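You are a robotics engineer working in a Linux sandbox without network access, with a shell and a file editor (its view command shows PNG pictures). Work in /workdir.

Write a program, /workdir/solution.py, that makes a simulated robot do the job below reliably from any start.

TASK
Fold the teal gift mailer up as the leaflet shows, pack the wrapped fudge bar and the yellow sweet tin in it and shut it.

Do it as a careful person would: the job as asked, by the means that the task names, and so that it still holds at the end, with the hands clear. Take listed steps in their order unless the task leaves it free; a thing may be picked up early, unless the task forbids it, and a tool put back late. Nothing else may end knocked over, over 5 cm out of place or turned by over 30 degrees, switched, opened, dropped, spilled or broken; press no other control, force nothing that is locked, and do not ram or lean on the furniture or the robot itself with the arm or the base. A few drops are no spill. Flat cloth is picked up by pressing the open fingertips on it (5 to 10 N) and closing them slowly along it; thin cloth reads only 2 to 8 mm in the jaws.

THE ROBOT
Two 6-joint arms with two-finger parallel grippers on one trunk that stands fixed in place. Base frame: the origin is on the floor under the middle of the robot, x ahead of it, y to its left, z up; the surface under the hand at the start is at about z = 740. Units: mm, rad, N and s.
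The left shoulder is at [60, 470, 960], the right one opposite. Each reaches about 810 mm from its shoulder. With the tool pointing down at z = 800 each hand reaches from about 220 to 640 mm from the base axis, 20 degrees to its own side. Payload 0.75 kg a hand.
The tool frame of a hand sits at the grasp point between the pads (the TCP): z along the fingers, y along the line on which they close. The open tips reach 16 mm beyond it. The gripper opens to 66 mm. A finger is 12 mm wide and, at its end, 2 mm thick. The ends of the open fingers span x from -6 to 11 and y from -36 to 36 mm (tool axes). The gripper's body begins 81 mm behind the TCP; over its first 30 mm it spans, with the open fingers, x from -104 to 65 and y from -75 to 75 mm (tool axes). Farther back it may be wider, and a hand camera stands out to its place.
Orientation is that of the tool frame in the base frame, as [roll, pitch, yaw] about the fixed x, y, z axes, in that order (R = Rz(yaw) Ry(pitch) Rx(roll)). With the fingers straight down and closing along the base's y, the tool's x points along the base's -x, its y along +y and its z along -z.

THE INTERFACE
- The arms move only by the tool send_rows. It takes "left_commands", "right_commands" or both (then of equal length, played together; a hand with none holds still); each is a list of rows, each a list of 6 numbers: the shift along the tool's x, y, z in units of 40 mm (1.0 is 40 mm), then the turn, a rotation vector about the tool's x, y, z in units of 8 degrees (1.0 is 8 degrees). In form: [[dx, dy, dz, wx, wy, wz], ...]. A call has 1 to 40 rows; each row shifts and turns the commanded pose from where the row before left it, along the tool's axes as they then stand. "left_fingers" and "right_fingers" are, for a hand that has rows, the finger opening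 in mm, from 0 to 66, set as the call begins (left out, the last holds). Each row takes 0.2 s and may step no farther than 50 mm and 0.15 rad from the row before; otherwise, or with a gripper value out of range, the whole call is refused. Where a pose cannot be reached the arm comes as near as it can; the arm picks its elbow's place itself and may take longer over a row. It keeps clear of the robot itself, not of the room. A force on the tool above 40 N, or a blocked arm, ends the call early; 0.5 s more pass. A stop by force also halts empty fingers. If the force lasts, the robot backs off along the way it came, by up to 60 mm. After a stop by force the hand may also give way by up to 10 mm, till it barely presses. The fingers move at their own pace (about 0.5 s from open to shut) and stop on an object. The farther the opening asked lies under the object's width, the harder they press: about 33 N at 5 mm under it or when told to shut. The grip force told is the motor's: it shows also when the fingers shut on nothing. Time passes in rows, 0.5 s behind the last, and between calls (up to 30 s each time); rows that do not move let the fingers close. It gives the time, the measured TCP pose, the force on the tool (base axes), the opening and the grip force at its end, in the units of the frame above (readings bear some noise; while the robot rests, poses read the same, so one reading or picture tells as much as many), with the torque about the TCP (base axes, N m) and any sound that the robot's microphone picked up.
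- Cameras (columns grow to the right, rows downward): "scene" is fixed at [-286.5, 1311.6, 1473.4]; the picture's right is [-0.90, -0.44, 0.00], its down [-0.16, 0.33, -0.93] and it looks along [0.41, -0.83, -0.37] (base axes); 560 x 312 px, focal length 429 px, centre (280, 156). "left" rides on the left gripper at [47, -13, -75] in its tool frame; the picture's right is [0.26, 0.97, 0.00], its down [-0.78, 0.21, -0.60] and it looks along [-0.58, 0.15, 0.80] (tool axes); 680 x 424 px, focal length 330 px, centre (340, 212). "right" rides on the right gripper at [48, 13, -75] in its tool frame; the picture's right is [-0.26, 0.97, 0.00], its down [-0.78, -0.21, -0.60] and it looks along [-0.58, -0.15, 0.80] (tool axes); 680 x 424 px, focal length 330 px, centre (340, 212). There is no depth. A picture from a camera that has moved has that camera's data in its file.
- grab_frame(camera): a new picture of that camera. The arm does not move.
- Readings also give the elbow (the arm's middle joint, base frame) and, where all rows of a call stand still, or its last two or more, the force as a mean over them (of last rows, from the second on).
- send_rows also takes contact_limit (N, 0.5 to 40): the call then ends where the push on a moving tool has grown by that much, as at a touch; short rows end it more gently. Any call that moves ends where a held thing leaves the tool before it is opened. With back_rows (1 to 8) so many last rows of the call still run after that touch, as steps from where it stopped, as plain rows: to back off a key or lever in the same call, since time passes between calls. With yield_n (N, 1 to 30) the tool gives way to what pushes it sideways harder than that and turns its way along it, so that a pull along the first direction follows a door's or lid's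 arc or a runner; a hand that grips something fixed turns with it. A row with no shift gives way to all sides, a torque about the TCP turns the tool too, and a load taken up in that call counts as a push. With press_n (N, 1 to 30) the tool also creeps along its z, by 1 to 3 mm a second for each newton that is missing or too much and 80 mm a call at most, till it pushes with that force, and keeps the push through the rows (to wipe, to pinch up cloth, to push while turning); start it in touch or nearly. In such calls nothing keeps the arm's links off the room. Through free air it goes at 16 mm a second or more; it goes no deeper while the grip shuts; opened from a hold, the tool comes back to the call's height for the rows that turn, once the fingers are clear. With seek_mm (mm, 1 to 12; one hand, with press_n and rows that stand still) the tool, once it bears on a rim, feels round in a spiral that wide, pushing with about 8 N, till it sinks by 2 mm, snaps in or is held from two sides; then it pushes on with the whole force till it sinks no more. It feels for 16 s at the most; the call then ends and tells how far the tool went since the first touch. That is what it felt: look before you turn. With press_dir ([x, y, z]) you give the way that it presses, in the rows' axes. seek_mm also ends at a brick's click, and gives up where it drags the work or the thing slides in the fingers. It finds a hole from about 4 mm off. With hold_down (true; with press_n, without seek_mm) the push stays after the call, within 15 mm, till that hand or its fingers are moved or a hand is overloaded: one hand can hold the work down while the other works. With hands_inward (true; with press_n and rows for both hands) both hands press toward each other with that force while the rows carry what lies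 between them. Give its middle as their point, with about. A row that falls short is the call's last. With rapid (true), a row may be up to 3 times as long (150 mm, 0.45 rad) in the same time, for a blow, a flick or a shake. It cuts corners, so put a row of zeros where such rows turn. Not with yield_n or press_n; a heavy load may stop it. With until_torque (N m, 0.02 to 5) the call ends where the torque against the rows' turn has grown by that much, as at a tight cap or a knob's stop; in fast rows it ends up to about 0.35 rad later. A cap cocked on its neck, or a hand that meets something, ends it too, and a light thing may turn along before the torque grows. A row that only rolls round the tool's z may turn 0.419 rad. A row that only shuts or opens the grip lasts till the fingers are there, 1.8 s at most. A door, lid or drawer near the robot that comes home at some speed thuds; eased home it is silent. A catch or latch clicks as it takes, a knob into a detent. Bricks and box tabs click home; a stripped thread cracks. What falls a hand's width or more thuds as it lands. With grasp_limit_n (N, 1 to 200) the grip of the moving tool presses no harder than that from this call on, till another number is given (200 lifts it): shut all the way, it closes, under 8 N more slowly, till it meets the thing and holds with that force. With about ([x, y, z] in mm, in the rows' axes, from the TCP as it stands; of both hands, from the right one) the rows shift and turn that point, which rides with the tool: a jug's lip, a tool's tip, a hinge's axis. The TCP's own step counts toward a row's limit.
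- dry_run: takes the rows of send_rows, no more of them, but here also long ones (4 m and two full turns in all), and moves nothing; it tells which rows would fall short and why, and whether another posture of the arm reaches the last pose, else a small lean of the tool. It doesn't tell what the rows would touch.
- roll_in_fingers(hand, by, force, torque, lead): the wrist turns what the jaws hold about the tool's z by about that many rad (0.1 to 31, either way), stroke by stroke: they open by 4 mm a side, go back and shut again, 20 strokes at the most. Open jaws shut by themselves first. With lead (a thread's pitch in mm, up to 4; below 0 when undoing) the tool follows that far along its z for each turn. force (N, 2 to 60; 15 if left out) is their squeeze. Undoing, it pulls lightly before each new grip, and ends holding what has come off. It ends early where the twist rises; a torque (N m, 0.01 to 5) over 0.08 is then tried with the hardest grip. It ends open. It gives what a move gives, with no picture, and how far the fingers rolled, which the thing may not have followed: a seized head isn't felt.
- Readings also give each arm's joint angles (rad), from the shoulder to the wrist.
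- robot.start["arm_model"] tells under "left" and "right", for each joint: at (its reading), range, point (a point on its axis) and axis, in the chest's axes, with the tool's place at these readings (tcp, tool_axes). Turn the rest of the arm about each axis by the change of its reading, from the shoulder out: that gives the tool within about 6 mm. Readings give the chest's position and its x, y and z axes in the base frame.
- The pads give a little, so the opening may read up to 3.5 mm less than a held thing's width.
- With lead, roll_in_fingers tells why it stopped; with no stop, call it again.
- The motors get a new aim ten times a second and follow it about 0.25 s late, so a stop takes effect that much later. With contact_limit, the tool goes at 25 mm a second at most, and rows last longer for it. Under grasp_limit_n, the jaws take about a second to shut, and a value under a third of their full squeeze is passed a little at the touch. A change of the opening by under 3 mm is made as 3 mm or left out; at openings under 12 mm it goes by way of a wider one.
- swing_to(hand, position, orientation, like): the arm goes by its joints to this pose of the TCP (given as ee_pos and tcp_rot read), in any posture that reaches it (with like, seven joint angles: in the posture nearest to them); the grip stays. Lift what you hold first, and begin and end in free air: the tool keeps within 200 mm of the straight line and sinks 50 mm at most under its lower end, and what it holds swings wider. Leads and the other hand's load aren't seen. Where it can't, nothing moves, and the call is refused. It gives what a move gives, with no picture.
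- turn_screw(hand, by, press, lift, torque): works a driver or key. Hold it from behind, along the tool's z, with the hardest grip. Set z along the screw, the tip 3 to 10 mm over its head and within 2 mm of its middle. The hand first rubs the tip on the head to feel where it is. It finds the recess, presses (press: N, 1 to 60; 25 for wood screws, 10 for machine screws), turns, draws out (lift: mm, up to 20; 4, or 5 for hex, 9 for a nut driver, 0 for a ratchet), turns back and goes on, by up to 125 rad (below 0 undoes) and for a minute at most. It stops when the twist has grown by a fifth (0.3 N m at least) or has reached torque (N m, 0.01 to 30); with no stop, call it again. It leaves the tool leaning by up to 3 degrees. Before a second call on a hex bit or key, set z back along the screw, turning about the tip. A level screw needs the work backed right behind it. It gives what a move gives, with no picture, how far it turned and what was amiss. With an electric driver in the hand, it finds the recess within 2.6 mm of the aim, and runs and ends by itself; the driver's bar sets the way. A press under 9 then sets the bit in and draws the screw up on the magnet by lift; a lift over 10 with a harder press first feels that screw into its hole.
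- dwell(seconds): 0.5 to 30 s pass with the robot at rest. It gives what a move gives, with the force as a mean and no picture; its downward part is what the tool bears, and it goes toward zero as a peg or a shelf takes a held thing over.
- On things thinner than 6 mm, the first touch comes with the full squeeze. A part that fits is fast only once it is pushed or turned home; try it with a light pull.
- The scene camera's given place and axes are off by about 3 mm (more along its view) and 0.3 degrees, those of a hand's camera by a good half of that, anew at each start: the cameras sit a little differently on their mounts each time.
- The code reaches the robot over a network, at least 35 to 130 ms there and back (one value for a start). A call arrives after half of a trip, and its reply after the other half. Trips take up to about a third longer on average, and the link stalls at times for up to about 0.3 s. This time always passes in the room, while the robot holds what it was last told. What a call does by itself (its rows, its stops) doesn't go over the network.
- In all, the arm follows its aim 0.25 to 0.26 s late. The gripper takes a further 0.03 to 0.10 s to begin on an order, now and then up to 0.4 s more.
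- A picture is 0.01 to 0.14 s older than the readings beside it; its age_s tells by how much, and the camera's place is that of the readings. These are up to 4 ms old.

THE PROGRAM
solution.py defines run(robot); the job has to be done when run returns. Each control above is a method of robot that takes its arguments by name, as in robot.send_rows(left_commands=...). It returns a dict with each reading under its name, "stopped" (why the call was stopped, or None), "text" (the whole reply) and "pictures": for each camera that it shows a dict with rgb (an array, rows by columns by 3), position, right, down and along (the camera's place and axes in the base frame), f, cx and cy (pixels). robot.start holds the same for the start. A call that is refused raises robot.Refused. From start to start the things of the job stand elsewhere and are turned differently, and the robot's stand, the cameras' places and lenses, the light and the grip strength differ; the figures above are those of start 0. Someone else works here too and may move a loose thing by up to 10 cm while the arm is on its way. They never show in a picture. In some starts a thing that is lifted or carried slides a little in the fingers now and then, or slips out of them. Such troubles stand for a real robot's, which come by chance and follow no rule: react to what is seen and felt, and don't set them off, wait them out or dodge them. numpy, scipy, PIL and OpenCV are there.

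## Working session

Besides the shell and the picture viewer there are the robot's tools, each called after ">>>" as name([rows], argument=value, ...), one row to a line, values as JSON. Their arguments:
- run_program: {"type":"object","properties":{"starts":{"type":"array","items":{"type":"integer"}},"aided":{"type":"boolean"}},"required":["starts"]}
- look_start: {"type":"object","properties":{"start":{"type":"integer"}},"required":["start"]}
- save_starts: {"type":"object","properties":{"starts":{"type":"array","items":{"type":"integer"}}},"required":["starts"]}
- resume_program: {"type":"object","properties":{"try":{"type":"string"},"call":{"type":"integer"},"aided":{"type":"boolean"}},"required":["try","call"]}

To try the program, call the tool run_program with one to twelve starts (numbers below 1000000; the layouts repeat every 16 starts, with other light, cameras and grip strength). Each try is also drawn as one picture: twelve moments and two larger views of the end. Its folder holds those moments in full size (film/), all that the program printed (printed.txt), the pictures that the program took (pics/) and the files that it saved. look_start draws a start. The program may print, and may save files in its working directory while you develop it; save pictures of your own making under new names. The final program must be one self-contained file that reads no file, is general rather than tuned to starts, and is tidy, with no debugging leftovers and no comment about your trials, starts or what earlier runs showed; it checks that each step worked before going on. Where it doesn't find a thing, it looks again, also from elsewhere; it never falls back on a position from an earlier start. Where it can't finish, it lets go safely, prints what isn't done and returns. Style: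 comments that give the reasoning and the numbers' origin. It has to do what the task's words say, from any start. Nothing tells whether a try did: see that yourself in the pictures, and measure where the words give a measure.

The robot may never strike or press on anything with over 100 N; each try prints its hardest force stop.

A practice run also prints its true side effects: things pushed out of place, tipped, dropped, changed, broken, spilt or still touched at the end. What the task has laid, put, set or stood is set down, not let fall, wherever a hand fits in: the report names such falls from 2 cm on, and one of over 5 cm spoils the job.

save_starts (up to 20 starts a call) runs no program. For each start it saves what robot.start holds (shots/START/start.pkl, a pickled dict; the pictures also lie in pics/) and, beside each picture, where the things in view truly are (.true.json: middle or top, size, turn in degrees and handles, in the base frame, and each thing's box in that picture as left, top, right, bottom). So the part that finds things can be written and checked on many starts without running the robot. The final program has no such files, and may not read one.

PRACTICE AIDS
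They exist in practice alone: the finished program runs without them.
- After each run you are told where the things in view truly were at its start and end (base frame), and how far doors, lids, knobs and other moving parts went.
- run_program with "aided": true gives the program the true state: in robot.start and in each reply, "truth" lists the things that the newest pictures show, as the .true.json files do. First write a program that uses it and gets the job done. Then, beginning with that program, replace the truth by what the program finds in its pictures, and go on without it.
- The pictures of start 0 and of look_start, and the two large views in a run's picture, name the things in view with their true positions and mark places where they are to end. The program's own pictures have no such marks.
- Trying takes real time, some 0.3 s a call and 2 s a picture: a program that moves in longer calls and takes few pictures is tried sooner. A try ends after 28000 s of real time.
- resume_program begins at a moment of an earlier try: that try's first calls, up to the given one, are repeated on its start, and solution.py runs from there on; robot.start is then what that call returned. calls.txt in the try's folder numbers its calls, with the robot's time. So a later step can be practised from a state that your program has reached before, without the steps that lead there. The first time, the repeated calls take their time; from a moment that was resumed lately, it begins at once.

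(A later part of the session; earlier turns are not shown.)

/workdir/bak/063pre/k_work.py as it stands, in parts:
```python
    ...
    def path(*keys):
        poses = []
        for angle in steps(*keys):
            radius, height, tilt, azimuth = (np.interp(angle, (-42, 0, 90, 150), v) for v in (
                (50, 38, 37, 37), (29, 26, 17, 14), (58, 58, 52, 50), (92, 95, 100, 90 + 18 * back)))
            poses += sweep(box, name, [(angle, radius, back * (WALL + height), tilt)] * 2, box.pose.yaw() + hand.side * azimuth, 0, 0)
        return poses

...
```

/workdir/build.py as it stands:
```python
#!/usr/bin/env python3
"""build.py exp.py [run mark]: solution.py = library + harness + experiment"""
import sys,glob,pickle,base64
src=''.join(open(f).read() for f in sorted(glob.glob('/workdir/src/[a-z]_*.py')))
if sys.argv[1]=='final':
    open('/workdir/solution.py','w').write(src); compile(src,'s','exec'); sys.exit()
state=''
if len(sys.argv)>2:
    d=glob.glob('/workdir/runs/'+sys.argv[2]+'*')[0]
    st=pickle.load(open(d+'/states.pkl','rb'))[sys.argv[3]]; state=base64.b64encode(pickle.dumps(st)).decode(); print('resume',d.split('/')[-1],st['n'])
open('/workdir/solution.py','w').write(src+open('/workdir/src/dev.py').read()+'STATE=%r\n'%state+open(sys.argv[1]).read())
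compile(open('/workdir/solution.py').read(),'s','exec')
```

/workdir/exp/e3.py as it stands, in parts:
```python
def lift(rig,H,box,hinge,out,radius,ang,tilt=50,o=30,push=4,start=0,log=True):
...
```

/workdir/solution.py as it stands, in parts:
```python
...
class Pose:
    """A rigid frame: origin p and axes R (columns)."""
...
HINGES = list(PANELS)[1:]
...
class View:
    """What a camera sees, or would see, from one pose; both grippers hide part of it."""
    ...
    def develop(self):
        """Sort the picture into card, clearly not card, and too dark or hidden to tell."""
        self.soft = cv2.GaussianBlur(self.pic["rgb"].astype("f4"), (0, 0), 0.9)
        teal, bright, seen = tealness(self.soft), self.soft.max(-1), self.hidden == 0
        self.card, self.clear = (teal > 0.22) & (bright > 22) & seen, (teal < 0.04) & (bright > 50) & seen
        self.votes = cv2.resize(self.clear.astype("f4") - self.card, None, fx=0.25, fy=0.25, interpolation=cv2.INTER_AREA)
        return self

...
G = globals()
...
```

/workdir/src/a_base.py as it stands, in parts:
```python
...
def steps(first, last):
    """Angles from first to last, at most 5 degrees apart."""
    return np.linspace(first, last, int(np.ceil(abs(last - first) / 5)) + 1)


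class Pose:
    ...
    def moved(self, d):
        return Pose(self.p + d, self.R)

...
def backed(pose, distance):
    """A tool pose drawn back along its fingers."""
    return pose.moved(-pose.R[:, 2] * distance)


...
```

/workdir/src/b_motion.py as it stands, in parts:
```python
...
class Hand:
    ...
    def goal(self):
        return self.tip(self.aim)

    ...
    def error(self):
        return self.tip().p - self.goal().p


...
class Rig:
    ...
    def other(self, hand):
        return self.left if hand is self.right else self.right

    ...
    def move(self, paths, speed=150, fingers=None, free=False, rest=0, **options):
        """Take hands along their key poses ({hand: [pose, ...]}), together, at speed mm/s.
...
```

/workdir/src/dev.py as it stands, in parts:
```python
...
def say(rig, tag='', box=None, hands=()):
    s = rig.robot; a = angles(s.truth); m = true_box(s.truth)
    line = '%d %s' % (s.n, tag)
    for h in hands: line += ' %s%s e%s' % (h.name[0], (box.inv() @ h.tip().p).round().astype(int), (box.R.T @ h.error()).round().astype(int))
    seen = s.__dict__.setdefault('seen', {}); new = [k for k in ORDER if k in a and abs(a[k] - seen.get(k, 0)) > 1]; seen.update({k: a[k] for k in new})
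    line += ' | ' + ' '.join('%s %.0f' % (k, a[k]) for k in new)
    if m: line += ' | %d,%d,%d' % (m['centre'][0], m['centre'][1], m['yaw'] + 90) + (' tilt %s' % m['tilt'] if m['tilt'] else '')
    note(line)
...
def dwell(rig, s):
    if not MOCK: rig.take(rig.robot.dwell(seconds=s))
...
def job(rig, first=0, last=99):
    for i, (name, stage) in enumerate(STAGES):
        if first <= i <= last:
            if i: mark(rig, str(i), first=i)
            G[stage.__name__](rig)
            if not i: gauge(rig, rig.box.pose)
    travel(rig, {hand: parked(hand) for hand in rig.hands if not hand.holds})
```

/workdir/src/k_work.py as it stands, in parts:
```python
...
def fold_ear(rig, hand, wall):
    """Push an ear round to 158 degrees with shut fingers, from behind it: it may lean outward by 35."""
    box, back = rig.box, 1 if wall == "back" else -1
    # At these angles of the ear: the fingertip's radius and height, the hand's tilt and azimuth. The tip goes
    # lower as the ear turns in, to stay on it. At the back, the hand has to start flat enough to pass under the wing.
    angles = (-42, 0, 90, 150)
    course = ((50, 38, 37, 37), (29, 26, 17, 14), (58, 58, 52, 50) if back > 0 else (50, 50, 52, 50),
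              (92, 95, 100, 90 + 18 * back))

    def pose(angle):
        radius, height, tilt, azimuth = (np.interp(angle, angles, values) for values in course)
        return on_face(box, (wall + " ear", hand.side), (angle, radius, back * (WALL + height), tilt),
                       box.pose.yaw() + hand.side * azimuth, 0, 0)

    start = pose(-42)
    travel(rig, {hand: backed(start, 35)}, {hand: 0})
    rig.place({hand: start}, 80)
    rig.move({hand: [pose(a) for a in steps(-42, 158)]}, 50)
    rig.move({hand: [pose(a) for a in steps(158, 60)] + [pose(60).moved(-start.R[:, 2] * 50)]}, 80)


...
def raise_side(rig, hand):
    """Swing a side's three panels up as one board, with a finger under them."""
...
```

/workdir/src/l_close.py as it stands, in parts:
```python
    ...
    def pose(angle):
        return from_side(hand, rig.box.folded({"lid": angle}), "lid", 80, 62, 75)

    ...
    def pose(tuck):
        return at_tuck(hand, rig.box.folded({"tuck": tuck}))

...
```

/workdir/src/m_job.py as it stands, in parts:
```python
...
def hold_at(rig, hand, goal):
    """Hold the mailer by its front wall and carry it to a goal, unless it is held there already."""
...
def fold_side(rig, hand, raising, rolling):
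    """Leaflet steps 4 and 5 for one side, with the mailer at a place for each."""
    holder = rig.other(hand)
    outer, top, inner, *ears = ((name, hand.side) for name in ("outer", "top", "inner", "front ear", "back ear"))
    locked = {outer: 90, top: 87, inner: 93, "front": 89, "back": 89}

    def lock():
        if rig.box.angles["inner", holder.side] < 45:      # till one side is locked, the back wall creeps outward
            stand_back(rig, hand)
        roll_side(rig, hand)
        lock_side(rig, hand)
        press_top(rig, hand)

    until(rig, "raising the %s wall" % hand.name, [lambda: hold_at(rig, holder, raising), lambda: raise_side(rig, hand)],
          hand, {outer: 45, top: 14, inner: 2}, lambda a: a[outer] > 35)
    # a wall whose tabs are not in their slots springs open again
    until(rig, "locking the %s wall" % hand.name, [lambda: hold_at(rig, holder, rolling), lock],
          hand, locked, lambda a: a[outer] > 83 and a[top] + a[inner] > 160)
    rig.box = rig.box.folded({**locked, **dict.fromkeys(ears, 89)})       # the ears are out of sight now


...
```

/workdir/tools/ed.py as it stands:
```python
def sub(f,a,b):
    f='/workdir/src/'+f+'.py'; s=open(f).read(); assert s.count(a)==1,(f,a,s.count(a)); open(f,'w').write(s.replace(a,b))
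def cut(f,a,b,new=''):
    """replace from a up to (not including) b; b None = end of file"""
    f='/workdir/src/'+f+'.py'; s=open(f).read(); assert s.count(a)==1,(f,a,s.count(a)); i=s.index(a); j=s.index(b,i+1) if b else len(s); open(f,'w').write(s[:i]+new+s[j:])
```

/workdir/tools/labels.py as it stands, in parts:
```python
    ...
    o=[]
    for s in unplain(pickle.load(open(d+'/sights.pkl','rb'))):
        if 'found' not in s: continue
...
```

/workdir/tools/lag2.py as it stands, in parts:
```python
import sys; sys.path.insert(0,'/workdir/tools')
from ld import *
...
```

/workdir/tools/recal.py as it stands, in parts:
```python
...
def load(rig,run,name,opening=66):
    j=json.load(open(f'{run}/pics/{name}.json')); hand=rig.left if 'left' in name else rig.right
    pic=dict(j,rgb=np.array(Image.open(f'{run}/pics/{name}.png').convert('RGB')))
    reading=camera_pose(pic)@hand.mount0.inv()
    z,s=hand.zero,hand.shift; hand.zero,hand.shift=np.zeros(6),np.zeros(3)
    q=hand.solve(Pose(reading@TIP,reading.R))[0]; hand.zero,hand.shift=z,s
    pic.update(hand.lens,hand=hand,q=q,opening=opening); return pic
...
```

View /workdir/runs/084_start203/film.png

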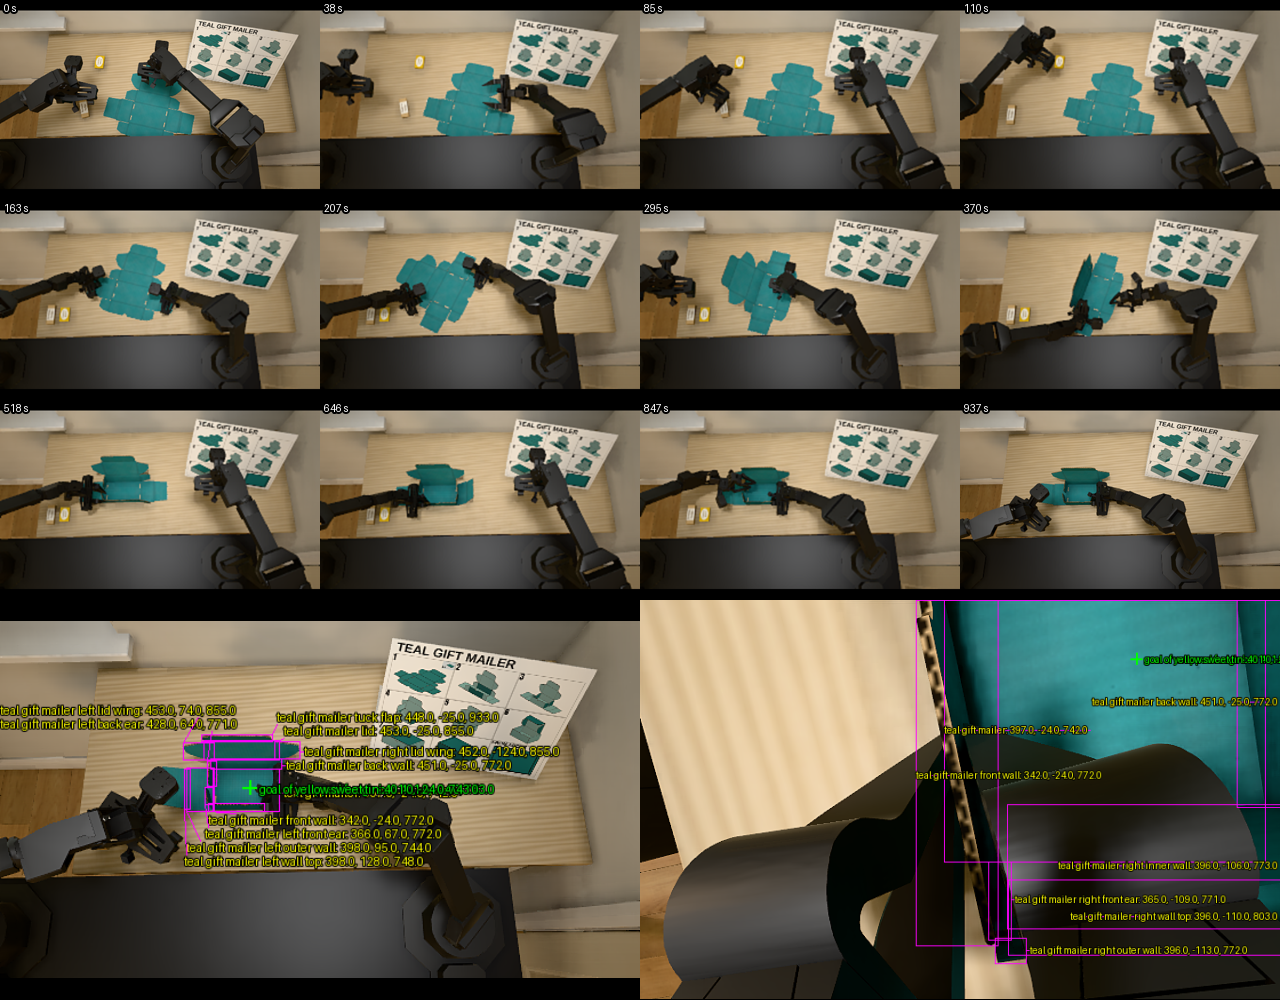

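```bash
cd /workdir; python3 - <<'E'
import sys; sys.path.insert(0,'/workdir/tools')
from ed import *
sub('m_job','''    def lock():
''','''    def lift():
        angles = rig.box.angles
        if angles[outer] < 15 and angles[top] + angles[inner] > 10:      # bent in the wrong place: an ear keeps it down
            fold_ear(rig, hand, "back")
            fold_ear(rig, hand, "front")
        raise_side(rig, hand)

    def lock():
''')
sub('m_job','[lambda: hold_at(rig, holder, raising), lambda: raise_side(rig, hand)],','[lambda: hold_at(rig, holder, raising), lift],')
E
cat > exp/s4.py <<'E'
def experiment(rig, first=0):
    job(rig, first, 4)
    dwell(rig, 3); say(rig, 'end'); print('done', {k: round(v) for k, v in angles(rig.robot.truth).items()})
E
./build.py exp/s4.py 084_start203 'locking the right wall'; for f in runs/0[5-8]*/log.txt; do grep -a "^==" $f | uniq -c | awk -v f=$f '$1>1{print f, $0}'; done | grep -av "bending\|pressing\|shutting" | cut -c1-120
```

```text
resume 084_start203 303
runs/057_start0/log.txt       3 == locking the right wall
runs/057_start3/log.txt       3 == standing the back wall
runs/057_start8/log.txt       3 == locking the right wall
runs/060_start0/log.txt       2 == creasing the back wall
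runs/060_start3/log.txt       2 == folding the left back ear
runs/060_start8/log.txt       2 == creasing the back wall
runs/061_start0/log.txt       4 == locking the right wall
runs/061_start11/log.txt       4 == raising the front wall
runs/061_start12/log.txt       4 == locking the right wall
runs/061_start4/log.txt       4 == locking the right wall
runs/061_start6/log.txt       2 == raising the front wall
runs/061_start6/log.txt       4 == locking the right wall
runs/061_start7/log.txt       3 == folding the left back ear
runs/061_start9/log.txt       4 == locking the right wall
runs/062_start0/log.txt       2 == folding the tuck flap
runs/062_start12/log.txt       4 == folding the wings
runs/062_start21/log.txt       4 == locking the right wall
runs/063_start17/log.txt       2 == raising the front wall
runs/063_start18/log.txt       2 == standing the back wall up
runs/063_start30/log.txt       2 == folding the tuck flap
runs/063_start42/log.txt       2 == creasing the back wall
runs/065_start102/log.txt       2 == creasing the back wall
runs/071_start102/log.txt       2 == folding the wings
runs/084_start203/log.txt       2 == folding the left back ear
runs/084_start203/log.txt       5 == raising the left wall
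```

>>> resume_program(try="084_start203", call=303, aided=true)

```text
start 203: the program ran to its end; ended at 1051 s after 131 calls; force stops 0; side effects: giftbox front is still touched; giftbox right roll is still touched; picture: runs/085_start203/film.png
truly, at the start (base frame, mm): teal gift mailer middle [287.0, -144.0, 741.0], turned -103.0 degrees; wrapped fudge bar middle [329.0, 167.0, 749.0], turned 12.0 degrees; teal gift mailer inside top [291.0, -145.0, 743.0], turned -103.0 degrees; yellow sweet tin middle [569.0, 105.0, 749.0], turned -5.0 degrees; teal gift mailer back wall middle [369.0, -164.0, 741.0], turned to -0.0 degrees (shut 90.0, open 0.0); teal gift mailer lid middle [449.0, -183.0, 741.0], turned to -0.0 degrees (shut 90.0, open 0.0); teal gift mailer right back ear middle [342.0, -269.0, 741.0], turned to 0.0 degrees (shut 90.0, open 0.0); teal gift mailer right lid wing middle [426.0, -280.0, 741.0], turned to 0.0 degrees (shut 90.0, open 0.0); teal gift mailer right outer wall middle [259.0, -260.0, 741.0], turned to -0.0 degrees (shut 90.0, open 0.0); teal gift mailer left back ear middle [392.0, -58.0, 741.0], turned to 0.0 degrees (shut 90.0, open 0.0); teal gift mailer left lid wing middle [472.0, -86.0, 741.0], turned to 0.0 degrees (shut 90.0, open 0.0); teal gift mailer right wall top middle [251.0, -293.0, 741.0], turned to 0.0 degrees (shut 90.0, open 0.0); teal gift mailer tuck flap middle [525.0, -201.0, 741.0], turned to -0.0 degrees (shut 90.0, open 0.0); teal gift mailer left outer wall middle [314.0, -29.0, 741.0], turned to -0.0 degrees (shut 90.0, open 0.0); teal gift mailer front wall middle [205.0, -125.0, 741.0], turned to -0.0 degrees (shut 90.0, open 0.0); teal gift mailer right inner wall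 middle [244.0, -325.0, 741.0], turned to 0.0 degrees (shut 90.0, open 0.0)
truly, at the end (base frame, mm): teal gift mailer middle [394.0, -31.0, 742.0], turned -91.0 degrees; teal gift mailer inside top [398.0, -31.0, 744.0], turned -91.0 degrees; teal gift mailer front wall middle [340.0, -30.0, 772.0], turned to 89.2 degrees (shut 90.0, open 0.0); teal gift mailer right front ear middle [362.0, -115.0, 771.0], turned to 89.4 degrees (shut 90.0, open 0.0); teal gift mailer right inner wall middle [392.0, -112.0, 772.0], turned to 84.5 degrees (shut 90.0, open 0.0); teal gift mailer right outer wall middle [392.0, -119.0, 772.0], turned to 89.4 degrees (shut 90.0, open 0.0); teal gift mailer right wall top middle [392.0, -116.0, 802.0], turned to 94.8 degrees (shut 90.0, open 0.0); teal gift mailer back wall middle [448.0, -32.0, 773.0], turned to 89.0 degrees (shut 90.0, open 0.0); teal gift mailer left front ear middle [365.0, 62.0, 772.0], turned to 73.0 degrees (shut 90.0, open 0.0); teal gift mailer lid middle [450.0, -33.0, 855.0], turned to -0.2 degrees (shut 90.0, open 0.0); teal gift mailer right lid wing middle [447.0, -132.0, 855.0], turned to -0.2 degrees (shut 90.0, open 0.0); teal gift mailer left back ear middle [427.0, 57.0, 773.0], turned to 80.6 degrees (shut 90.0, open 0.0); teal gift mailer left outer wall middle [397.0, 88.0, 742.0], turned to -1.5 degrees (shut 90.0, open 0.0); teal gift mailer tuck flap middle [445.0, -33.0, 933.0], turned to 13.5 degrees (shut 90.0, open 0.0); teal gift mailer left lid wing middle [452.0, 67.0, 856.0], turned to 0.8 degrees (shut 90.0, open 0.0); teal gift mailer left wall top middle [398.0, 122.0, 743.0], turned to 28.3 degrees (shut 90.0, open 0.0)
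truly, parts that move: teal gift mailer back wall turns from 90 (shut) to 0 (open) degrees: -0 at the start, -0 to 149.9 on the way, 89 at the end; teal gift mailer lid turns from 90 (shut) to 0 (open) degrees: -0 at the start, -4.1 to 11.9 on the way, -0.2 at the end; teal gift mailer right back ear turns from 90 (shut) to 0 (open) degrees: 0 at the start, -32.4 to 159.5 on the way, 89.4 at the end; teal gift mailer right lid wing turns from 90 (shut) to 0 (open) degrees: 0 at the start, -6.5 to 0.1 on the way, -0.2 at the end; teal gift mailer right outer wall turns from 90 (shut) to 0 (open) degrees: -0 at the start, -0 to 90.4 on the way, 89.4 at the end; teal gift mailer left back ear turns from 90 (shut) to 0 (open) degrees: 0 at the start, -32.4 to 159.1 on the way, 80.6 at the end; teal gift mailer left lid wing turns from 90 (shut) to 0 (open) degrees: 0 at the start, 0 to 12.8 on the way, 0.8 at the end; teal gift mailer right wall top turns from 90 (shut) to 0 (open) degrees: 0 at the start, -0.1 to 98.2 on the way, 94.8 at the end
FAILED raising the left wall did not work [('fold_sides', 2026), ('fold_side', 2016), ('<lambda>', 2268), ('_until', 2288), ('until', 1912)]
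tries 5 trouble 1
```

```bash
cd /workdir; cat runs/085*/log.txt | cut -c1-200
```

```text
mark 4 303
== raising the left wall
304 drop_front:1 o1.8 l[-54  35  34] e[-1  0  2] | FW 88 BW 88 lFE 70 lBE 81 rO 90 rT 88 rI 92 rFE 89 | 390,-2,-1
305 drop_front:2 o29.9 l[-53  34  35] e[ 0 -1  3] |  | 389,-3,-1
306 drop_front:4 o29.9 l[-53  69  83] e[2 2 0] | TF 14 | 389,-3,-1
307 attempt.travel:4 o29.9 l[-88 223 288] e[ 2  5 -2] | rBE 89 | 389,-3,-1
309 seen 1 0.000 x 388(-1) y -1(+1) yaw -1(+0) lFE 84(+14)
311 take_front.place:4 o33.8 r[-51 -37  35] e[3 1 3] |  | 389,-3,-1
312 take_front.place:4 o33.8 r[-52 -37  34] e[3 1 2] |  | 389,-3,-1
313 take_front.place:4 o34.0 r[-52 -37  34] e[3 1 2] |  | 389,-3,-1
314 take_front.place:4 o34.0 r[-52 -37  34] e[3 1 2] |  | 389,-3,-1
315 take_front.pinch:5 o2.5 r[-56 -38  32] e[-1  0  0] | FW 89 | 391,-11,-5 tilt 1
316 carry_box:3 o2.3 r[-46 -55  32] e[-4  3  0] |  | 399,-26,-3 tilt 1
318 seen 1 0.000 x 398(+0) y -24(+1) yaw -3(+0) lFE 84(+14)
320 raise_side.place:7 l[ -2 214  31] e[-2 -2 -2] |  | 398,-26,-3 tilt 2
321 raise_side.place:7 l[ -1 215  30] e[-1  0 -4] |  | 398,-26,-3 tilt 2
322 raise_side.place:7 l[  0 215  32] e[ 0  0 -2] |  | 398,-27,-3 tilt 2
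323 raise_side.place:7 l[  1 215  33] e[ 1 -1  0] |  | 398,-27,-3 tilt 2
324 raise_side:10 o2.2 r[-52 -39  37] e[-2  0  0] |  | 401,-28,-3 tilt 6
325 raise_side:11 l[  0 175  37] e[ 0  1 -1] |  | 400,-28,-3 tilt 6
326 raise_side:12 o2.2 r[-53 -37  32] e[ 5 11 18] | lO 5 lT 2 lI 2 | 400,-27,-2 tilt 3
327 raise_side:14 l[  2  30 128] e[2 2 1] | FW 88 lFE 71 | 400,-27,-2 tilt 2
328 raise_side:15 l[  3 187 144] e[3 1 2] | lI -1 | 399,-27,-2 tilt 1
329 attempt.travel:4 l[-80 168 230] e[4 1 2] | lO -0 | 399,-27,-2 tilt 1
330 seen 1 0.000 x 398(-0) y -26(+0) yaw -2(+0) lO 3(+3) lT 15? lI 5? lFE 84(+13)
332 seen 2 0.001 x 398(-0) y -26(+0) yaw -2(+0) lO 2(+2) lT 15? lI 7? lFE 84(+13)
== raising the left wall
333 fold_ear.travel:15 l[ 86 147  51] e[-3 -3  3] | lT 25 | 399,-27,-2 tilt 1
334 fold_ear.place:16 l[ 88 119  30] e[-2 -2  0] |  | 399,-27,-2 tilt 1
335 fold_ear.place:16 l[ 90 120  31] e[ 1 -1  2] |  | 399,-27,-2 tilt 1
336 fold_ear.place:16 l[ 91 120  31] e[ 2 -1  2] |  | 399,-27,-2 tilt 1
337 fold_ear.place:16 l[ 92 121  30] e[2 0 1] |  | 399,-27,-2 tilt 1
338 fold_ear:17 l[ 82 108  12] e[44 57 -4] | FW 90 lT 23 lI 1 | 408,-41,-8
339 fold_ear:18 l[ 20 147  46] e[-1 -1 -2] | FW 91 lT 24 | 402,-35,-3 tilt 2
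341 fold_ear.place:16 l[-90 122  29] e[-1  2 -2] |  | 402,-35,-4 tilt 2
342 fold_ear.place:16 l[-89 121  30] e[ 0  0 -1] |  | 402,-34,-4 tilt 2
343 fold_ear:17 l[ 1 90 13] e[38 39 -2] |  | 417,-52,-15
344 fold_ear:18 l[-23 143  52] e[ 1 -1 -1] |  | 411,-45,-9 tilt 1
346 raise_side.place:7 l[ -1 214  33] e[-1 -1 -1] |  | 411,-43,-8 tilt 1
347 raise_side.place:7 l[  0 215  33] e[0 0 0] |  | 411,-43,-8 tilt 2
348 raise_side:10 o2.2 r[-53 -39  36] e[-1 -2 -2] |  | 401,-31,-3 tilt 6
349 raise_side:11 l[  0 176  37] e[ 0  2 -1] |  | 401,-31,-3 tilt 6
350 raise_side:12 o2.2 r[-53 -35  31] e[ 6 10 17] |  | 400,-29,-3 tilt 3
351 raise_side:14 l[  2  32 128] e[2 4 1] | FW 90 | 401,-30,-3 tilt 2
352 raise_side:15 l[  3 188 142] e[3 2 0] | lI -1 | 401,-30,-3 tilt 2
354 seen 1 0.000 x 399(+0) y -29(-1) yaw -4(+0) lO 5(+4) lT 13? lI 5? lFE 84(+12)
356 seen 2 0.000 x 398(-1) y -29(-1) yaw -4(+0) lO 4(+4) lT 13? lI 6? lFE 84(+12)
== raising the left wall
358 fold_ear.place:16 l[ 90 120  33] e[ 1 -1  3] | rI 90 | 400,-29,-3 tilt 2
359 fold_ear.place:16 l[ 90 119  31] e[ 1 -2  1] |  | 400,-29,-3 tilt 2
360 fold_ear.place:16 l[ 89 120  29] e[ 0  0 -1] |  | 399,-29,-3 tilt 2
361 fold_ear:17 l[ 83 105  21] e[46 54  6] | lT 32 lI 5 rT 90 | 407,-42,-9
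362 fold_ear:18 l[ 20 149  48] e[-1  1 -1] | lT 27 lI 1 | 401,-37,-5 tilt 1
364 fold_ear.place:16 l[-91 123  29] e[-3  2 -2] |  | 401,-36,-5 tilt 1
365 fold_ear.place:16 l[-88 121  30] e[ 0  0 -1] |  | 401,-36,-4 tilt 1
366 fold_ear:17 l[ 1 91 16] e[38 39  0] | FW 91 | 416,-53,-15
367 fold_ear:18 l[-21 144  55] e[3 0 1] | rI 89 | 408,-44,-7 tilt 2
369 raise_side.place:7 l[ -1 215  33] e[-1 -1  0] |  | 408,-43,-7 tilt 2
370 raise_side:10 o2.2 r[-53 -38  35] e[-2 -3 -2] | lT 25 | 400,-33,-3 tilt 7
371 raise_side:11 l[  0 174  36] e[ 0  1 -2] |  | 400,-33,-3 tilt 7
372 raise_side:12 o2.2 r[-54 -34  31] e[ 5  9 17] |  | 399,-30,-2 tilt 3
373 raise_side:14 l[  2  31 125] e[ 2  3 -1] | FW 90 | 399,-30,-3 tilt 2
374 raise_side:15 l[  1 186 142] e[1 0 0] | lI -1 | 399,-31,-3 tilt 2
376 seen 1 0.000 x 398(-0) y -31(-1) yaw -3(+0) lO 5(+4) lT 14? lI 6? lFE 84(+12) rI 93(+4)
378 seen 2 0.000 x 398(+0) y -31(-1) yaw -3(+0) lO 5(+5) lT 13? lI 6? lFE 84(+12) rI 93(+4)
== raising the left wall
380 fold_ear.place:16 l[ 89 120  28] e[ 0  0 -2] | lT 27 | 398,-30,-3 tilt 1
381 fold_ear.place:16 l[ 89 120  29] e[ 0 -1 -1] |  | 398,-30,-3 tilt 1
382 fold_ear.place:16 l[ 89 120  29] e[ 0 -1 -1] |  | 398,-30,-3 tilt 1
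383 fold_ear.place:16 l[ 87 121  29] e[-2  0 -1] |  | 398,-30,-3 tilt 1
384 fold_ear:17 l[ 84 104  21] e[46 52  5] | lT 34 lI 5 rT 94 rI 86 | 409,-45,-9
385 fold_ear:18 l[ 21 150  47] e[-1  2 -1] | FW 91 lT 28 lI 1 | 403,-40,-4 tilt 2
387 fold_ear.place:16 l[-92 124  29] e[-3  3 -2] |  | 403,-40,-5 tilt 2
388 fold_ear.place:16 l[-91 122  29] e[-2  1 -1] |  | 403,-39,-5 tilt 2
389 fold_ear.place:16 l[-90 120  31] e[-1  0  0] |  | 403,-39,-5 tilt 2
390 fold_ear:17 l[ 1 87 20] e[38 36  5] | lT 30 lI 4 | 418,-58,-16
391 fold_ear:18 l[-22 141  54] e[ 1 -3  0] | lT 28 lI 1 | 411,-49,-9 tilt 2
393 raise_side.place:7 l[ -3 214  33] e[-3 -1  0] |  | 411,-48,-8 tilt 2
394 raise_side.place:7 l[  0 214  34] e[ 0 -1  0] |  | 411,-48,-8 tilt 2
395 raise_side.place:7 l[  2 214  34] e[ 2 -1  1] |  | 411,-48,-8 tilt 2
396 raise_side.place:7 l[  1 216  34] e[1 0 1] |  | 410,-47,-8 tilt 2
397 raise_side:10 o2.2 r[-54 -36  34] e[-4 -2 -4] | lT 27 | 398,-33,-3 tilt 6
398 raise_side:11 l[  0 175  34] e[ 0  1 -3] |  | 398,-33,-3 tilt 6
399 raise_side:12 o2.2 r[-55 -31  29] e[ 3 10 16] |  | 397,-30,-2 tilt 3
400 raise_side:14 l[  4  31 126] e[4 3 0] | FW 90 lFE 73 | 397,-30,-2 tilt 2
401 raise_side:15 l[  4 189 139] e[ 4  3 -3] | lI -1 | 397,-31,-2 tilt 2
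403 seen 1 0.000 x 396(+0) y -30(-1) yaw -2(+0) lO 4(+4) lT 15? lI 7? lFE 84(+11) rT 88(-7) rI 93(+8)
405 seen 2 0.000 x 396(-0) y -31(-1) yaw -2(+0) lO 4(+4) lT 15? lI 7? lFE 84(+11) rT 88(-7) rI 93(+8)
== raising the left wall
408 fold_ear.place:16 l[ 87 121  27] e[-2  0 -3] | lT 28 | 396,-31,-2 tilt 1
409 fold_ear.place:16 l[ 87 121  27] e[-2  0 -3] |  | 396,-31,-2 tilt 1
410 fold_ear.place:16 l[ 90 120  30] e[ 1 -1  0] |  | 396,-31,-2 tilt 1
411 fold_ear.place:16 l[ 89 120  31] e[ 0 -1  0] |  | 396,-31,-2 tilt 1
412 fold_ear:17 l[ 86 104  21] e[49 53  5] | lT 34 lI 4 rT 95 rI 85 | 405,-45,-8
413 fold_ear:18 l[ 24 149  47] e[ 3  1 -1] | FW 91 lT 29 lI 1 | 400,-40,-4 tilt 1
415 fold_ear.place:16 l[-91 124  29] e[-3  3 -2] |  | 400,-40,-4 tilt 1
416 fold_ear.place:16 l[-89 121  29] e[ 0  1 -2] |  | 400,-40,-4 tilt 1
417 fold_ear.place:16 l[-90 121  30] e[-2  0 -1] |  | 400,-39,-4 tilt 1
418 fold_ear.place:16 l[-89 120  30] e[0 0 0] |  | 400,-39,-4 tilt 1
419 fold_ear:17 l[ 2 87 20] e[39 35  5] | lT 30 lI 4 | 415,-58,-15
420 fold_ear:18 l[-22 144  56] e[2 0 3] | lT 29 lI 1 | 409,-49,-8 tilt 1
422 raise_side.place:7 l[ -2 215  34] e[-2 -1  1] |  | 409,-48,-8 tilt 2
423 raise_side.place:7 l[  1 215  35] e[1 0 1] |  | 408,-48,-7 tilt 2
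424 raise_side.place:7 l[  1 216  33] e[1 1 0] |  | 408,-48,-7 tilt 2
425 raise_side.place:7 l[  0 215  33] e[ 0  0 -1] |  | 408,-47,-7 tilt 2
426 raise_side:10 o2.2 r[-52 -36  33] e[-3 -4 -5] | lO -4 lT 32 | 398,-36,-3 tilt 6
427 raise_side:11 l[ -2 174  35] e[-2  1 -2] | FW 90 lO -1 lT 29 | 399,-35,-2 tilt 6
428 raise_side:12 o2.0 r[-55 -30  28] e[ 2 10 15] |  | 395,-29,-1 tilt 1
429 raise_side:14 l[  1  29 125] e[ 1  1 -2] |  | 395,-30,-1 tilt 1
430 raise_side:15 l[  3 187 140] e[ 3  1 -2] | lI -1 | 395,-30,-1 tilt 1
432 seen 1 0.000 x 394(+0) y -30(-1) yaw -1(+0) lO 2(+3) lT 16? lI 8? lFE 84(+11) rT 88(-7) rI 93(+8)
434 seen 2 0.000 x 394(+0) y -30(-1) yaw -1(+0) lO 0(+2) lT 18? lI 8? lFE 84(+11) rT 88(-7) rI 93(+8)
TROUBLE raising the left wall did not work
FAILED raising the left wall did not work [('fold_sides', 2026), ('fold_side', 2016), ('<lambda>', 2268), ('_until', 2288), ('until', 1912)]
```

```bash
cd /workdir; python3 - <<'E'
import pickle
log,_=pickle.load(open('runs/084_start203/log.pkl','rb'))
for n,name,r in log:
    if 199<=n<=223 and r.get('truth'):
        a={t['name'].replace('teal gift mailer ',''):t['now'] for t in r['truth'] if 'now' in t}
        print(n,name,round(r['t']),{k:round(v) for k,v in a.items() if 'ear' in k and 'left' in k or k in('front wall','back wall','left outer wall')})
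E
grep -a "fold_ear:1[78]" runs/0[68][0-9]_start*/log.txt | grep -av "^runs/085" | grep -a " l\[" | grep -a "lFE\|lBE" | cut -c1-150 | awk '{print}' | grep -a "fold_ear:18" | sed 's/.*| \(.*\) |.*/\1/' | grep -ao "l[FB]E [0-9-]*" | sort | uniq -c
```

```text
199 send_rows 426 {'left front ear': -12, 'front wall': 87, 'left outer wall': 0, 'back wall': 84}
200 send_rows 427 {'left front ear': -12, 'front wall': 87, 'left outer wall': 0, 'back wall': 84}
201 send_rows 433 {'left front ear': 158, 'front wall': 87, 'left outer wall': 0, 'left back ear': -13, 'back wall': 84}
202 send_rows 437 {'front wall': 87, 'left front ear': 81, 'left outer wall': 0, 'left back ear': -13, 'back wall': 84}
203 send_rows 446 {'front wall': 87, 'back wall': 84, 'left front ear': 81, 'left outer wall': 0}
204 send_rows 447 {'front wall': 87, 'back wall': 84, 'left front ear': 81, 'left outer wall': 0}
      1 lBE 23
      2 lBE 77
      2 lBE 78
      9 lBE 79
      8 lBE 80
      5 lBE 81
      1 lFE 70
      2 lFE 76
      5 lFE 77
      3 lFE 78
      6 lFE 79
      3 lFE 80
      8 lFE 81
      3 lFE 82
      4 lFE 83
      3 lFE 84
      2 lFE 85
      1 lFE 86Traceback (most recent call last):
  File "<stdin>", line 6, in <module>
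KeyError: 't'
```

```bash
cd /workdir; for r in 060_start3 061_start7; do echo $r; sed -n '/== folding the left back ear/,/mark folding the left back ear/p' runs/$r/log.txt | grep -av "place" | cut -c1-160; done; echo; grep -a "fold_ear:17" runs/0[68][0-9]_start*/log.txt | grep -av "^runs/085" | sed 's/.* \([lr]\)\[ *\(-*[0-9]*\).*\] e\[\([^]]*\)\].*/\1 \2 \3/' | awk '{k=$1 ($2>0?"back":"front"); e=sqrt($3*$3+$4*$4+$5*$5); n[k]++; if(e>12) b[k]++} END{for(k in n) print k, n[k], b[k]+0}'
```

```text
060_start3
== folding the left back ear
208 10 l[ 57 126  32] e[3 3 2] | BW 84 lBE 9 | 399,-15,1
209 60 l[ 33 113  29] e[7 7 1] | BW 94 lBE 37 | 399,-15,1
210 100 l[ 39 102  25] e[20 21  1] | FW 91 lBE 38 | 398,-14,2 tilt 3
211 158 l[70 82 22] e[30 30  4] | FW 88 BW 96 lO -3 lT 2 lBE 45 lW 8 | 410,-29,-8 tilt 1
212 ear l[ 25 149  54] e[0 1 0] r[-54 -39  33] e[2 0 1] | BW 86 lBE 21 lW 1 | 399,-15,1 tilt 1
214 seen 1 0.007 x 405(-1) y -19(-0) yaw 0(+0) lBE 80(+59)?
216 seen 2 0.000 x 405(-1) y -20(-2) yaw 0(-0) lBE 21(-0)
== folding the left back ear
221 10 l[ 51 123  30] e[0 0 0] |  | 399,-15,1 tilt 1
222 60 l[ 27 110  25] e[3 4 0] | BW 87 lBE 55 | 399,-15,1
223 100 l[19 85 20] e[ 1  4 -1] | BW 85 lBE 96 | 399,-15,1
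224 158 l[37 53 16] e[-1  2 -1] | FW 87 BW 75 lBE 159 | 400,-16,0
225 ear l[ 23 149  52] e[0 1 0] r[-53 -37  32] e[2 1 0] | lO -1 lBE 81 | 400,-16,0
227 seen 1 0.000 x 407(+1) y -19(+0) yaw 0(+0) lBE 83(+2)
mark folding the left back ear 227
061_start7
== folding the left back ear
TROUBLE a hand was held up on its way
230 seen 1 0.019 x 408(-0) y -18(+0) yaw 0(+0) lFE 77(+94) lBE 80(+89)?
232 seen 2 0.010 x 407(-0) y -19(-0) yaw 0(+0) lFE 77(+94) lBE 53(+62)?
== folding the left back ear
238 10 l[ 61 120  31] e[ 8 -2  4] | BW 85 lBE 13 | 404,-16,1
239 60 l[ 43 106  31] e[18  0  6] | FW 90 BW 94 lBE 37 | 403,-16,1 tilt 2
240 100 l[51 94 30] e[32 13  7] | FW 92 LID -1 lW -2 | 403,-17,1 tilt 3
241 158 l[82 72 28] e[42 20 10] | FW 89 BW 98 lO -6 lT 2 lI 2 lBE 45 lW 8 rO 2 | 417,-32,-10 tilt 2
242 ear l[ 31 141  58] e[ 7 -7  6] r[-55 -38  34] e[3 1 2] | BW 85 lO -2 lBE 21 lW 0 | 403,-17,1 tilt 1
244 seen 1 0.002 x 407(-1) y -18(+1) yaw -0(-0) lFE 77(+94) lBE 22(+1)
== folding the left back ear
250 10 l[ 54 117  31] e[ 3 -5  4] | FW 88 lBE 22 | 404,-16,0 tilt 1
251 60 l[32 99 29] e[ 8 -7  5] | lBE 68 | 403,-16,1 tilt 1
252 100 l[23 70 26] e[  5 -11   5] | BW 77 lBE 115 | 404,-17,0 tilt 1
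253 158 l[42 38 24] e[  3 -14   7] | BW 73 lBE 165 | 404,-17,0 tilt 1
254 ear l[ 28 140  55] e[ 5 -8  5] r[-54 -38  33] e[3 2 1] | lBE 84 | 404,-17,0 tilt 1
256 seen 1 0.004 x 409(+1) y -19(+0) yaw 0(+0) lFE 77(+94) lBE 87(+3)
mark folding the left back ear 256

lback 27 1
rback 26 0
lfront 26 0
rfront 26 0
```

```bash
cd /workdir; python3 - <<'E'
import pickle
log,_=pickle.load(open('runs/084_start203/log.pkl','rb'))
for n,name,r in log:
    if 205<=n<=223 and r.get('truth'):
        a={t['name'].replace('teal gift mailer ',''):t['now'] for t in r['truth'] if 'now' in t}
        print(n,name,{k:round(v) for k,v in a.items() if 'ear' in k and 'left' in k or k in('front wall','back wall','left outer wall')})
E
cat m.sh; ls tools; grep -a "fold_ear:1[78]" runs/084_start19[67]/log.txt | cut -c1-150
```

```text
205 grab_frame {'front wall': 87, 'back wall': 84, 'left front ear': 81, 'left outer wall': 0}
206 send_rows {'front wall': 87, 'back wall': 84, 'left front ear': 81, 'left outer wall': 0, 'left back ear': -13}
207 grab_frame {'front wall': 87, 'back wall': 84, 'left front ear': 81, 'left outer wall': 0, 'left back ear': -13}
208 send_rows {'front wall': 87, 'left back ear': -13, 'left outer wall': 0, 'back wall': 84, 'left front ear': 81}
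209 send_rows {'left back ear': -13, 'front wall': 87, 'left outer wall': 0, 'back wall': 84, 'left front ear': 81}
210 send_rows {'left back ear': 49, 'front wall': 88, 'left outer wall': -3, 'left front ear': 81, 'back wall': 96}
211 send_rows {'front wall': 88, 'left back ear': 23, 'left outer wall': -2, 'left front ear': 81, 'back wall': 88}
212 send_rows {'front wall': 87, 'back wall': 87, 'left front ear': 81, 'left outer wall': -2, 'left back ear': 23}
213 grab_frame {'front wall': 87, 'back wall': 87, 'left front ear': 81, 'left outer wall': -2, 'left back ear': 23}
214 send_rows {'front wall': 87, 'left back ear': 23, 'left outer wall': -1, 'back wall': 87, 'left front ear': 81}
215 send_rows {'front wall': 87, 'left back ear': 23, 'left outer wall': -1, 'back wall': 87, 'left front ear': 81}
216 send_rows {'front wall': 87, 'left back ear': 23, 'left outer wall': -1, 'back wall': 87, 'left front ear': 81}
217 send_rows {'front wall': 87, 'left back ear': 23, 'left outer wall': -1, 'back wall': 87, 'left front ear': 81}
218 send_rows {'front wall': 87, 'left back ear': 23, 'left outer wall': -1, 'back wall': 87, 'left front ear': 81}
219 send_rows {'left back ear': 159, 'front wall': 87, 'back wall': 77, 'left front ear': 81, 'left outer wall': -1}
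220 send_rows {'front wall': 87, 'left outer wall': 0, 'left back ear': 81, 'left front ear': 70, 'back wall': 77}
221 send_rows {'front wall': 87, 'back wall': 77, 'left front ear': 70, 'left back ear': 81, 'left outer wall': 0}
222 grab_frame {'front wall': 87, 'back wall': 77, 'left front ear': 70, 'left back ear': 81, 'left outer wall': 0}
223 send_rows {'front wall': 87, 'back wall': 77, 'left front ear': 70, 'left back ear': 81, 'left outer wall': 0}
#!/bin/bash
cd /workdir; ./build.py "$@" && python3 tools/mock.py ${ST:-13} 2>&1 | grep -a -o '!!.*\|.*Err.*\|.*Fail.*\|mock.*\|  File.*' | cut -c1-250 | awk '{k=$0; sub(/call [0-9]+/,"",k); if(k!=p) print; p=k}' | tail -30
c1.py
c2.py
c3.py
c4.py
c5.py
c6.py
c7.py
clash.py
corr.py
ed.py
f1.py
f2.py
f3.py
f4.py
f5.py
fit0.py
geo.py
jumps.py
k1.py
kin.py
labels.py
lag.py
lag2.py
ld.py
lg.py
locks.py
lq.py
mock.py
mont.py
reach_items.py
recal.py
s1.py
t1.py
t2.py
tab.py
tab2.py
runs/084_start196/log.txt:196 fold_ear:17 l[-33  52  16] e[5 0 0] | lFE 159 | 408,-19,0
runs/084_start196/log.txt:197 fold_ear:18 l[-22 141  55] e[ 3 -3  0] | lFE 81 | 408,-19,0
runs/084_start196/log.txt:208 fold_ear:17 l[38 52 17] e[0 0 0] | BW 78 lBE 156 | 409,-19,-1
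runs/084_start196/log.txt:209 fold_ear:18 l[ 24 148  50] e[ 1 -1  0] | lFE 77 lBE 79 | 408,-18,0
runs/084_start196/log.txt:227 fold_ear:17 r[-32 -54  16] e[ 6 -2  0] | rFE 155 | 414,93,0 tilt 1
runs/084_start196/log.txt:228 fold_ear:18 r[ -24 -143   55] e[1 1 0] | rFE 79 | 414,93,0 tilt 1
runs/084_start196/log.txt:239 fold_ear:17 r[ 41 -54  15] e[ 0 -3 -4] | rBE 158 | 414,94,2 tilt 2
runs/084_start196/log.txt:240 fold_ear:18 r[  26 -150   53] e[ 0 -2 -1] | rBE 81 | 414,94,1 tilt 2
runs/084_start197/log.txt:188 fold_ear:17 l[-33  53  19] e[5 1 3] | lFE 160 | 408,-23,-1
runs/084_start197/log.txt:189 fold_ear:18 l[-23 144  59] e[3 0 3] | lFE 81 | 408,-23,-1
runs/084_start197/log.txt:199 fold_ear:17 l[38 53 17] e[-1  1  0] | BW 78 lBE 156 | 408,-22,-1
runs/084_start197/log.txt:200 fold_ear:18 l[ 25 149  52] e[2 1 1] | lFE 78 lBE 79 | 408,-22,-1
runs/084_start197/log.txt:220 fold_ear:17 r[-30 -55  15] e[ 8 -3 -1] | rFE 147 | 415,93,0 tilt 1
runs/084_start197/log.txt:221 fold_ear:18 r[ -22 -144   56] e[3 0 1] | rFE 75 | 415,93,0 tilt 1
runs/084_start197/log.txt:229 fold_ear:17 r[ 43 -52  19] e[2 0 0] | FW 86 BW 76 rBE 159 | 416,93,1 tilt 2
runs/084_start197/log.txt:230 fold_ear:18 r[  29 -149   54] e[ 3 -1  0] | BW 74 rBE 81 | 416,93,0 tilt 2
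```

```bash
cd /workdir; cat tools/ld.py | head -40; sed -n 1,40p tools/f5.py
```

```text
import sys,pickle,glob,base64,os; sys.path.insert(0,'/workdir'); sys.path.insert(0,'/workdir/tools')
from solution import *
def load(run,mark=None,src=None):
    d=glob.glob('/workdir/runs/'+run+'*')[0]; log,pics=pickle.load(open(d+'/log.pkl','rb'))
    rig=extra=None
    if mark:
        st=pickle.load(open(glob.glob('/workdir/runs/'+(src or run)+'*')[0]+'/states.pkl','rb'))[mark]
        class Rb: start={}; Refused=None
        rig,extra=restore(Rb,unplain(st))
    return rig,extra,log,pics
import sys,pickle; sys.path.insert(0,'/workdir')
from solution import *
L=pickle.load(open('/workdir/runs/005_start3/log.pkl','rb'))
np.set_printoptions(precision=2)
for h in ('left','right'):
    ch=Chain(L[0],h); E=[];T=[];G=[];S=[];prev=None;n=0
    for l in L[1:]:
        if l.get('h')!=h: continue
        r=l['r']
        if r['stopped']: break
        q=np.array(r[h+'_joint angles'])[JOINTS]
        qm=ch.ik(Pose(r[h+'_ee_pos'],Rotation.from_euler('xyz',r[h+'_tcp_rot']).as_matrix()),q)[0]; qc=ch.ik(Pose(*l['cmd']),q)[0]
        tool,P,A=ch.links(qm); J=np.vstack([np.cross(A,tool.p-P).T/1000,A.T])
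        if l['tag']!='go':
            E.append(qc-qm);T.append(-J.T@np.r_[r[h+'_ft_force'],r[h+'_torque']]);G.append(ch.gravity(qm));S.append((l['tag'],qm-prev if prev is not None else qm*0))
        prev=qm
    E,T,G=map(np.array,(E,T,G))
    for j in range(6):
        X=np.c_[E[:,j],G[:,j],np.ones(len(E))]; c=np.linalg.lstsq(X,T[:,j],rcond=None)[0]
        m=[i for i,s in enumerate(S) if s[0]=='slow' and abs(s[1][j])>.004]; sg=np.sign([S[i][1][j] for i in m])
        d=np.linalg.lstsq(np.c_[sg,sg*np.abs(G[m,j]),G[m,j],sg*0+1],T[m,j],rcond=None)[0]
        print(h,j,'K,g,c',c,'res %.3f of %.3f'%((X@c-T[:,j]).std(),T[:,j].std()),'| torque when moving: fr, fr*g, g, c',d,'G %.1f..%.1f'%(G[:,j].min(),G[:,j].max()))
```

```bash
cd /workdir; cat > tools/ears.py <<'E'
import sys,pickle,glob; sys.path.insert(0,'/workdir')
from solution import *
def view_of(k):
    pic=dict(k['lens'],rgb=cv2.imdecode(k['png'],-1)); v=View.__new__(View); v.pic=pic; v.camera=Pose(*k['camera']); v.hidden=cv2.imdecode(k['hidden'],-1); return v.develop()
for d in sorted(glob.glob('/workdir/runs/084_start*')):
    S=[s for s in pickle.load(open(d+'/sights.pkl','rb')) if 'views' in s and 'spread' in s]
    out=[]
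    for side in (1,-1):
        b,f=3+HINGES.index(('back ear',side)),3+HINGES.index(('front ear',side))
        s=[s for s in S if s['spread'][b]>10][-1]
        sp=s['spread'].copy(); sp[f]=15; g=[x.copy() for x in s['guesses']]
        for x in g: x[f]=80
        w,x,dd=old_fit([view_of(k) for k in s['views']],g,sp) if False else G['_fit'] and FIT([view_of(k) for k in s['views']],g,sp)
        out.append('%d: F %.0f±%.0f (%.0f) B %.0f±%.0f (%.0f)'%(len(s['views']),x[f],dd[f,f]**.5,s['truth'][f],x[b],dd[b,b]**.5,s['truth'][b]))
    print(d[-8:],' | '.join(out))
E
./build.py final; sed -i "s/w,x,dd=.*/w,x,dd=fit_mailer([view_of(k) for k in s['views']],g,sp)/" tools/ears.py; python3 tools/ears.py
```

```text
start196 1: F 80±15 (77) B 81±2 (79) | 2: F 80±15 (79) B 84±1 (81)
start197 1: F 80±15 (78) B 81±2 (79) | 1: F 80±15 (75) B 84±2 (81)
start198 1: F 80±15 (83) B 81±2 (79) | 1: F 80±15 (82) B 83±1 (80)
start199 1: F 80±15 (77) B 81±2 (79) | 1: F 80±15 (79) B 82±2 (79)
start200 1: F 80±15 (84) B 78±2 (77) | 1: F 80±15 (76) B 83±2 (80)
start201 1: F 80±15 (79) B 81±2 (79) | 1: F 80±15 (82) B 83±1 (80)
start202 1: F 80±15 (78) B 82±2 (80) | 1: F 80±15 (81) B 83±1 (81)
start203 1: F 80±15 (70) B 83±2 (81) | 1: F 80±15 (79) B 85±2 (81)
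start204 1: F 80±15 (81) B 83±2 (81) | 1: F 80±15 (82) B 82±2 (80)
start205 1: F 80±15 (77) B 83±2 (81) | 1: F 80±15 (80) B 82±2 (79)
start206 1: F 80±15 (81) B 82±2 (80) | 1: F 80±15 (80) B 83±1 (81)
start207 1: F 80±15 (86) B 81±2 (80) | 1: F 80±15 (80) B 81±2 (78)
```

```bash
cd /workdir; python3 - <<'E'
import sys; sys.path.insert(0,'/workdir/tools')
from ed import *
sub('m_job','''        if angles[outer] < 15 and angles[top] + angles[inner] > 10:      # bent in the wrong place: an ear keeps it down
            fold_ear(rig, hand, "back")
            fold_ear(rig, hand, "front")
''','''        # If only the top has bent, an ear keeps the side down: the front one, which is brushed in folding the other.
        if angles[outer] < 15 and angles[top] + angles[inner] > 10:
            fold_ear(rig, hand, "front")
''')
sub('k_work','''    angles = (-42, 0, 90, 150)
    course = ((50, 38, 37, 37), (29, 26, 17, 14), (58, 58, 52, 50) if back > 0 else (50, 50, 52, 50),
              (92, 95, 100, 90 + 18 * back))
''','''    angles, tilts = (-42, 0, 90, 150), (58, 58, 52, 50) if back > 0 else (50, 50, 52, 50)
    if box.angles["top", hand.side] > 5:      # steeper, so that the gripper's body passes over the bent side
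        tilts = (36,) * 4
    course = (50, 38, 37, 37), (29, 26, 17, 14), tilts, (92, 95, 100, 90 + 18 * back)
''')
sub('k_work','''    rig.move({hand: [pose(a) for a in steps(-42, 158)]}, 50)
    rig.move({hand: [pose(a) for a in steps(158, 60)] + [pose(60).moved(-start.R[:, 2] * 50)]}, 80)
''','''    rig.move({hand: [pose(a) for a in steps(-42, 95)]}, 50)
    if np.linalg.norm(hand.error()) < 20:     # else the ear's lower edge has caught, and force would not help
        rig.move({hand: [pose(a) for a in steps(95, 158)]}, 50)
    # Straight out to the side: on the way it came, the finger would draw the other ear out.
    out = hand.goal().moved(box.pose.R @ (-12 * back, hand.side * 65, 0))
    rig.move({hand: [out, backed(out, 40)]}, 80)
''')
E
./build.py exp/s4.py 084_start203 'locking the right wall'
```

```text
resume 084_start203 303
```

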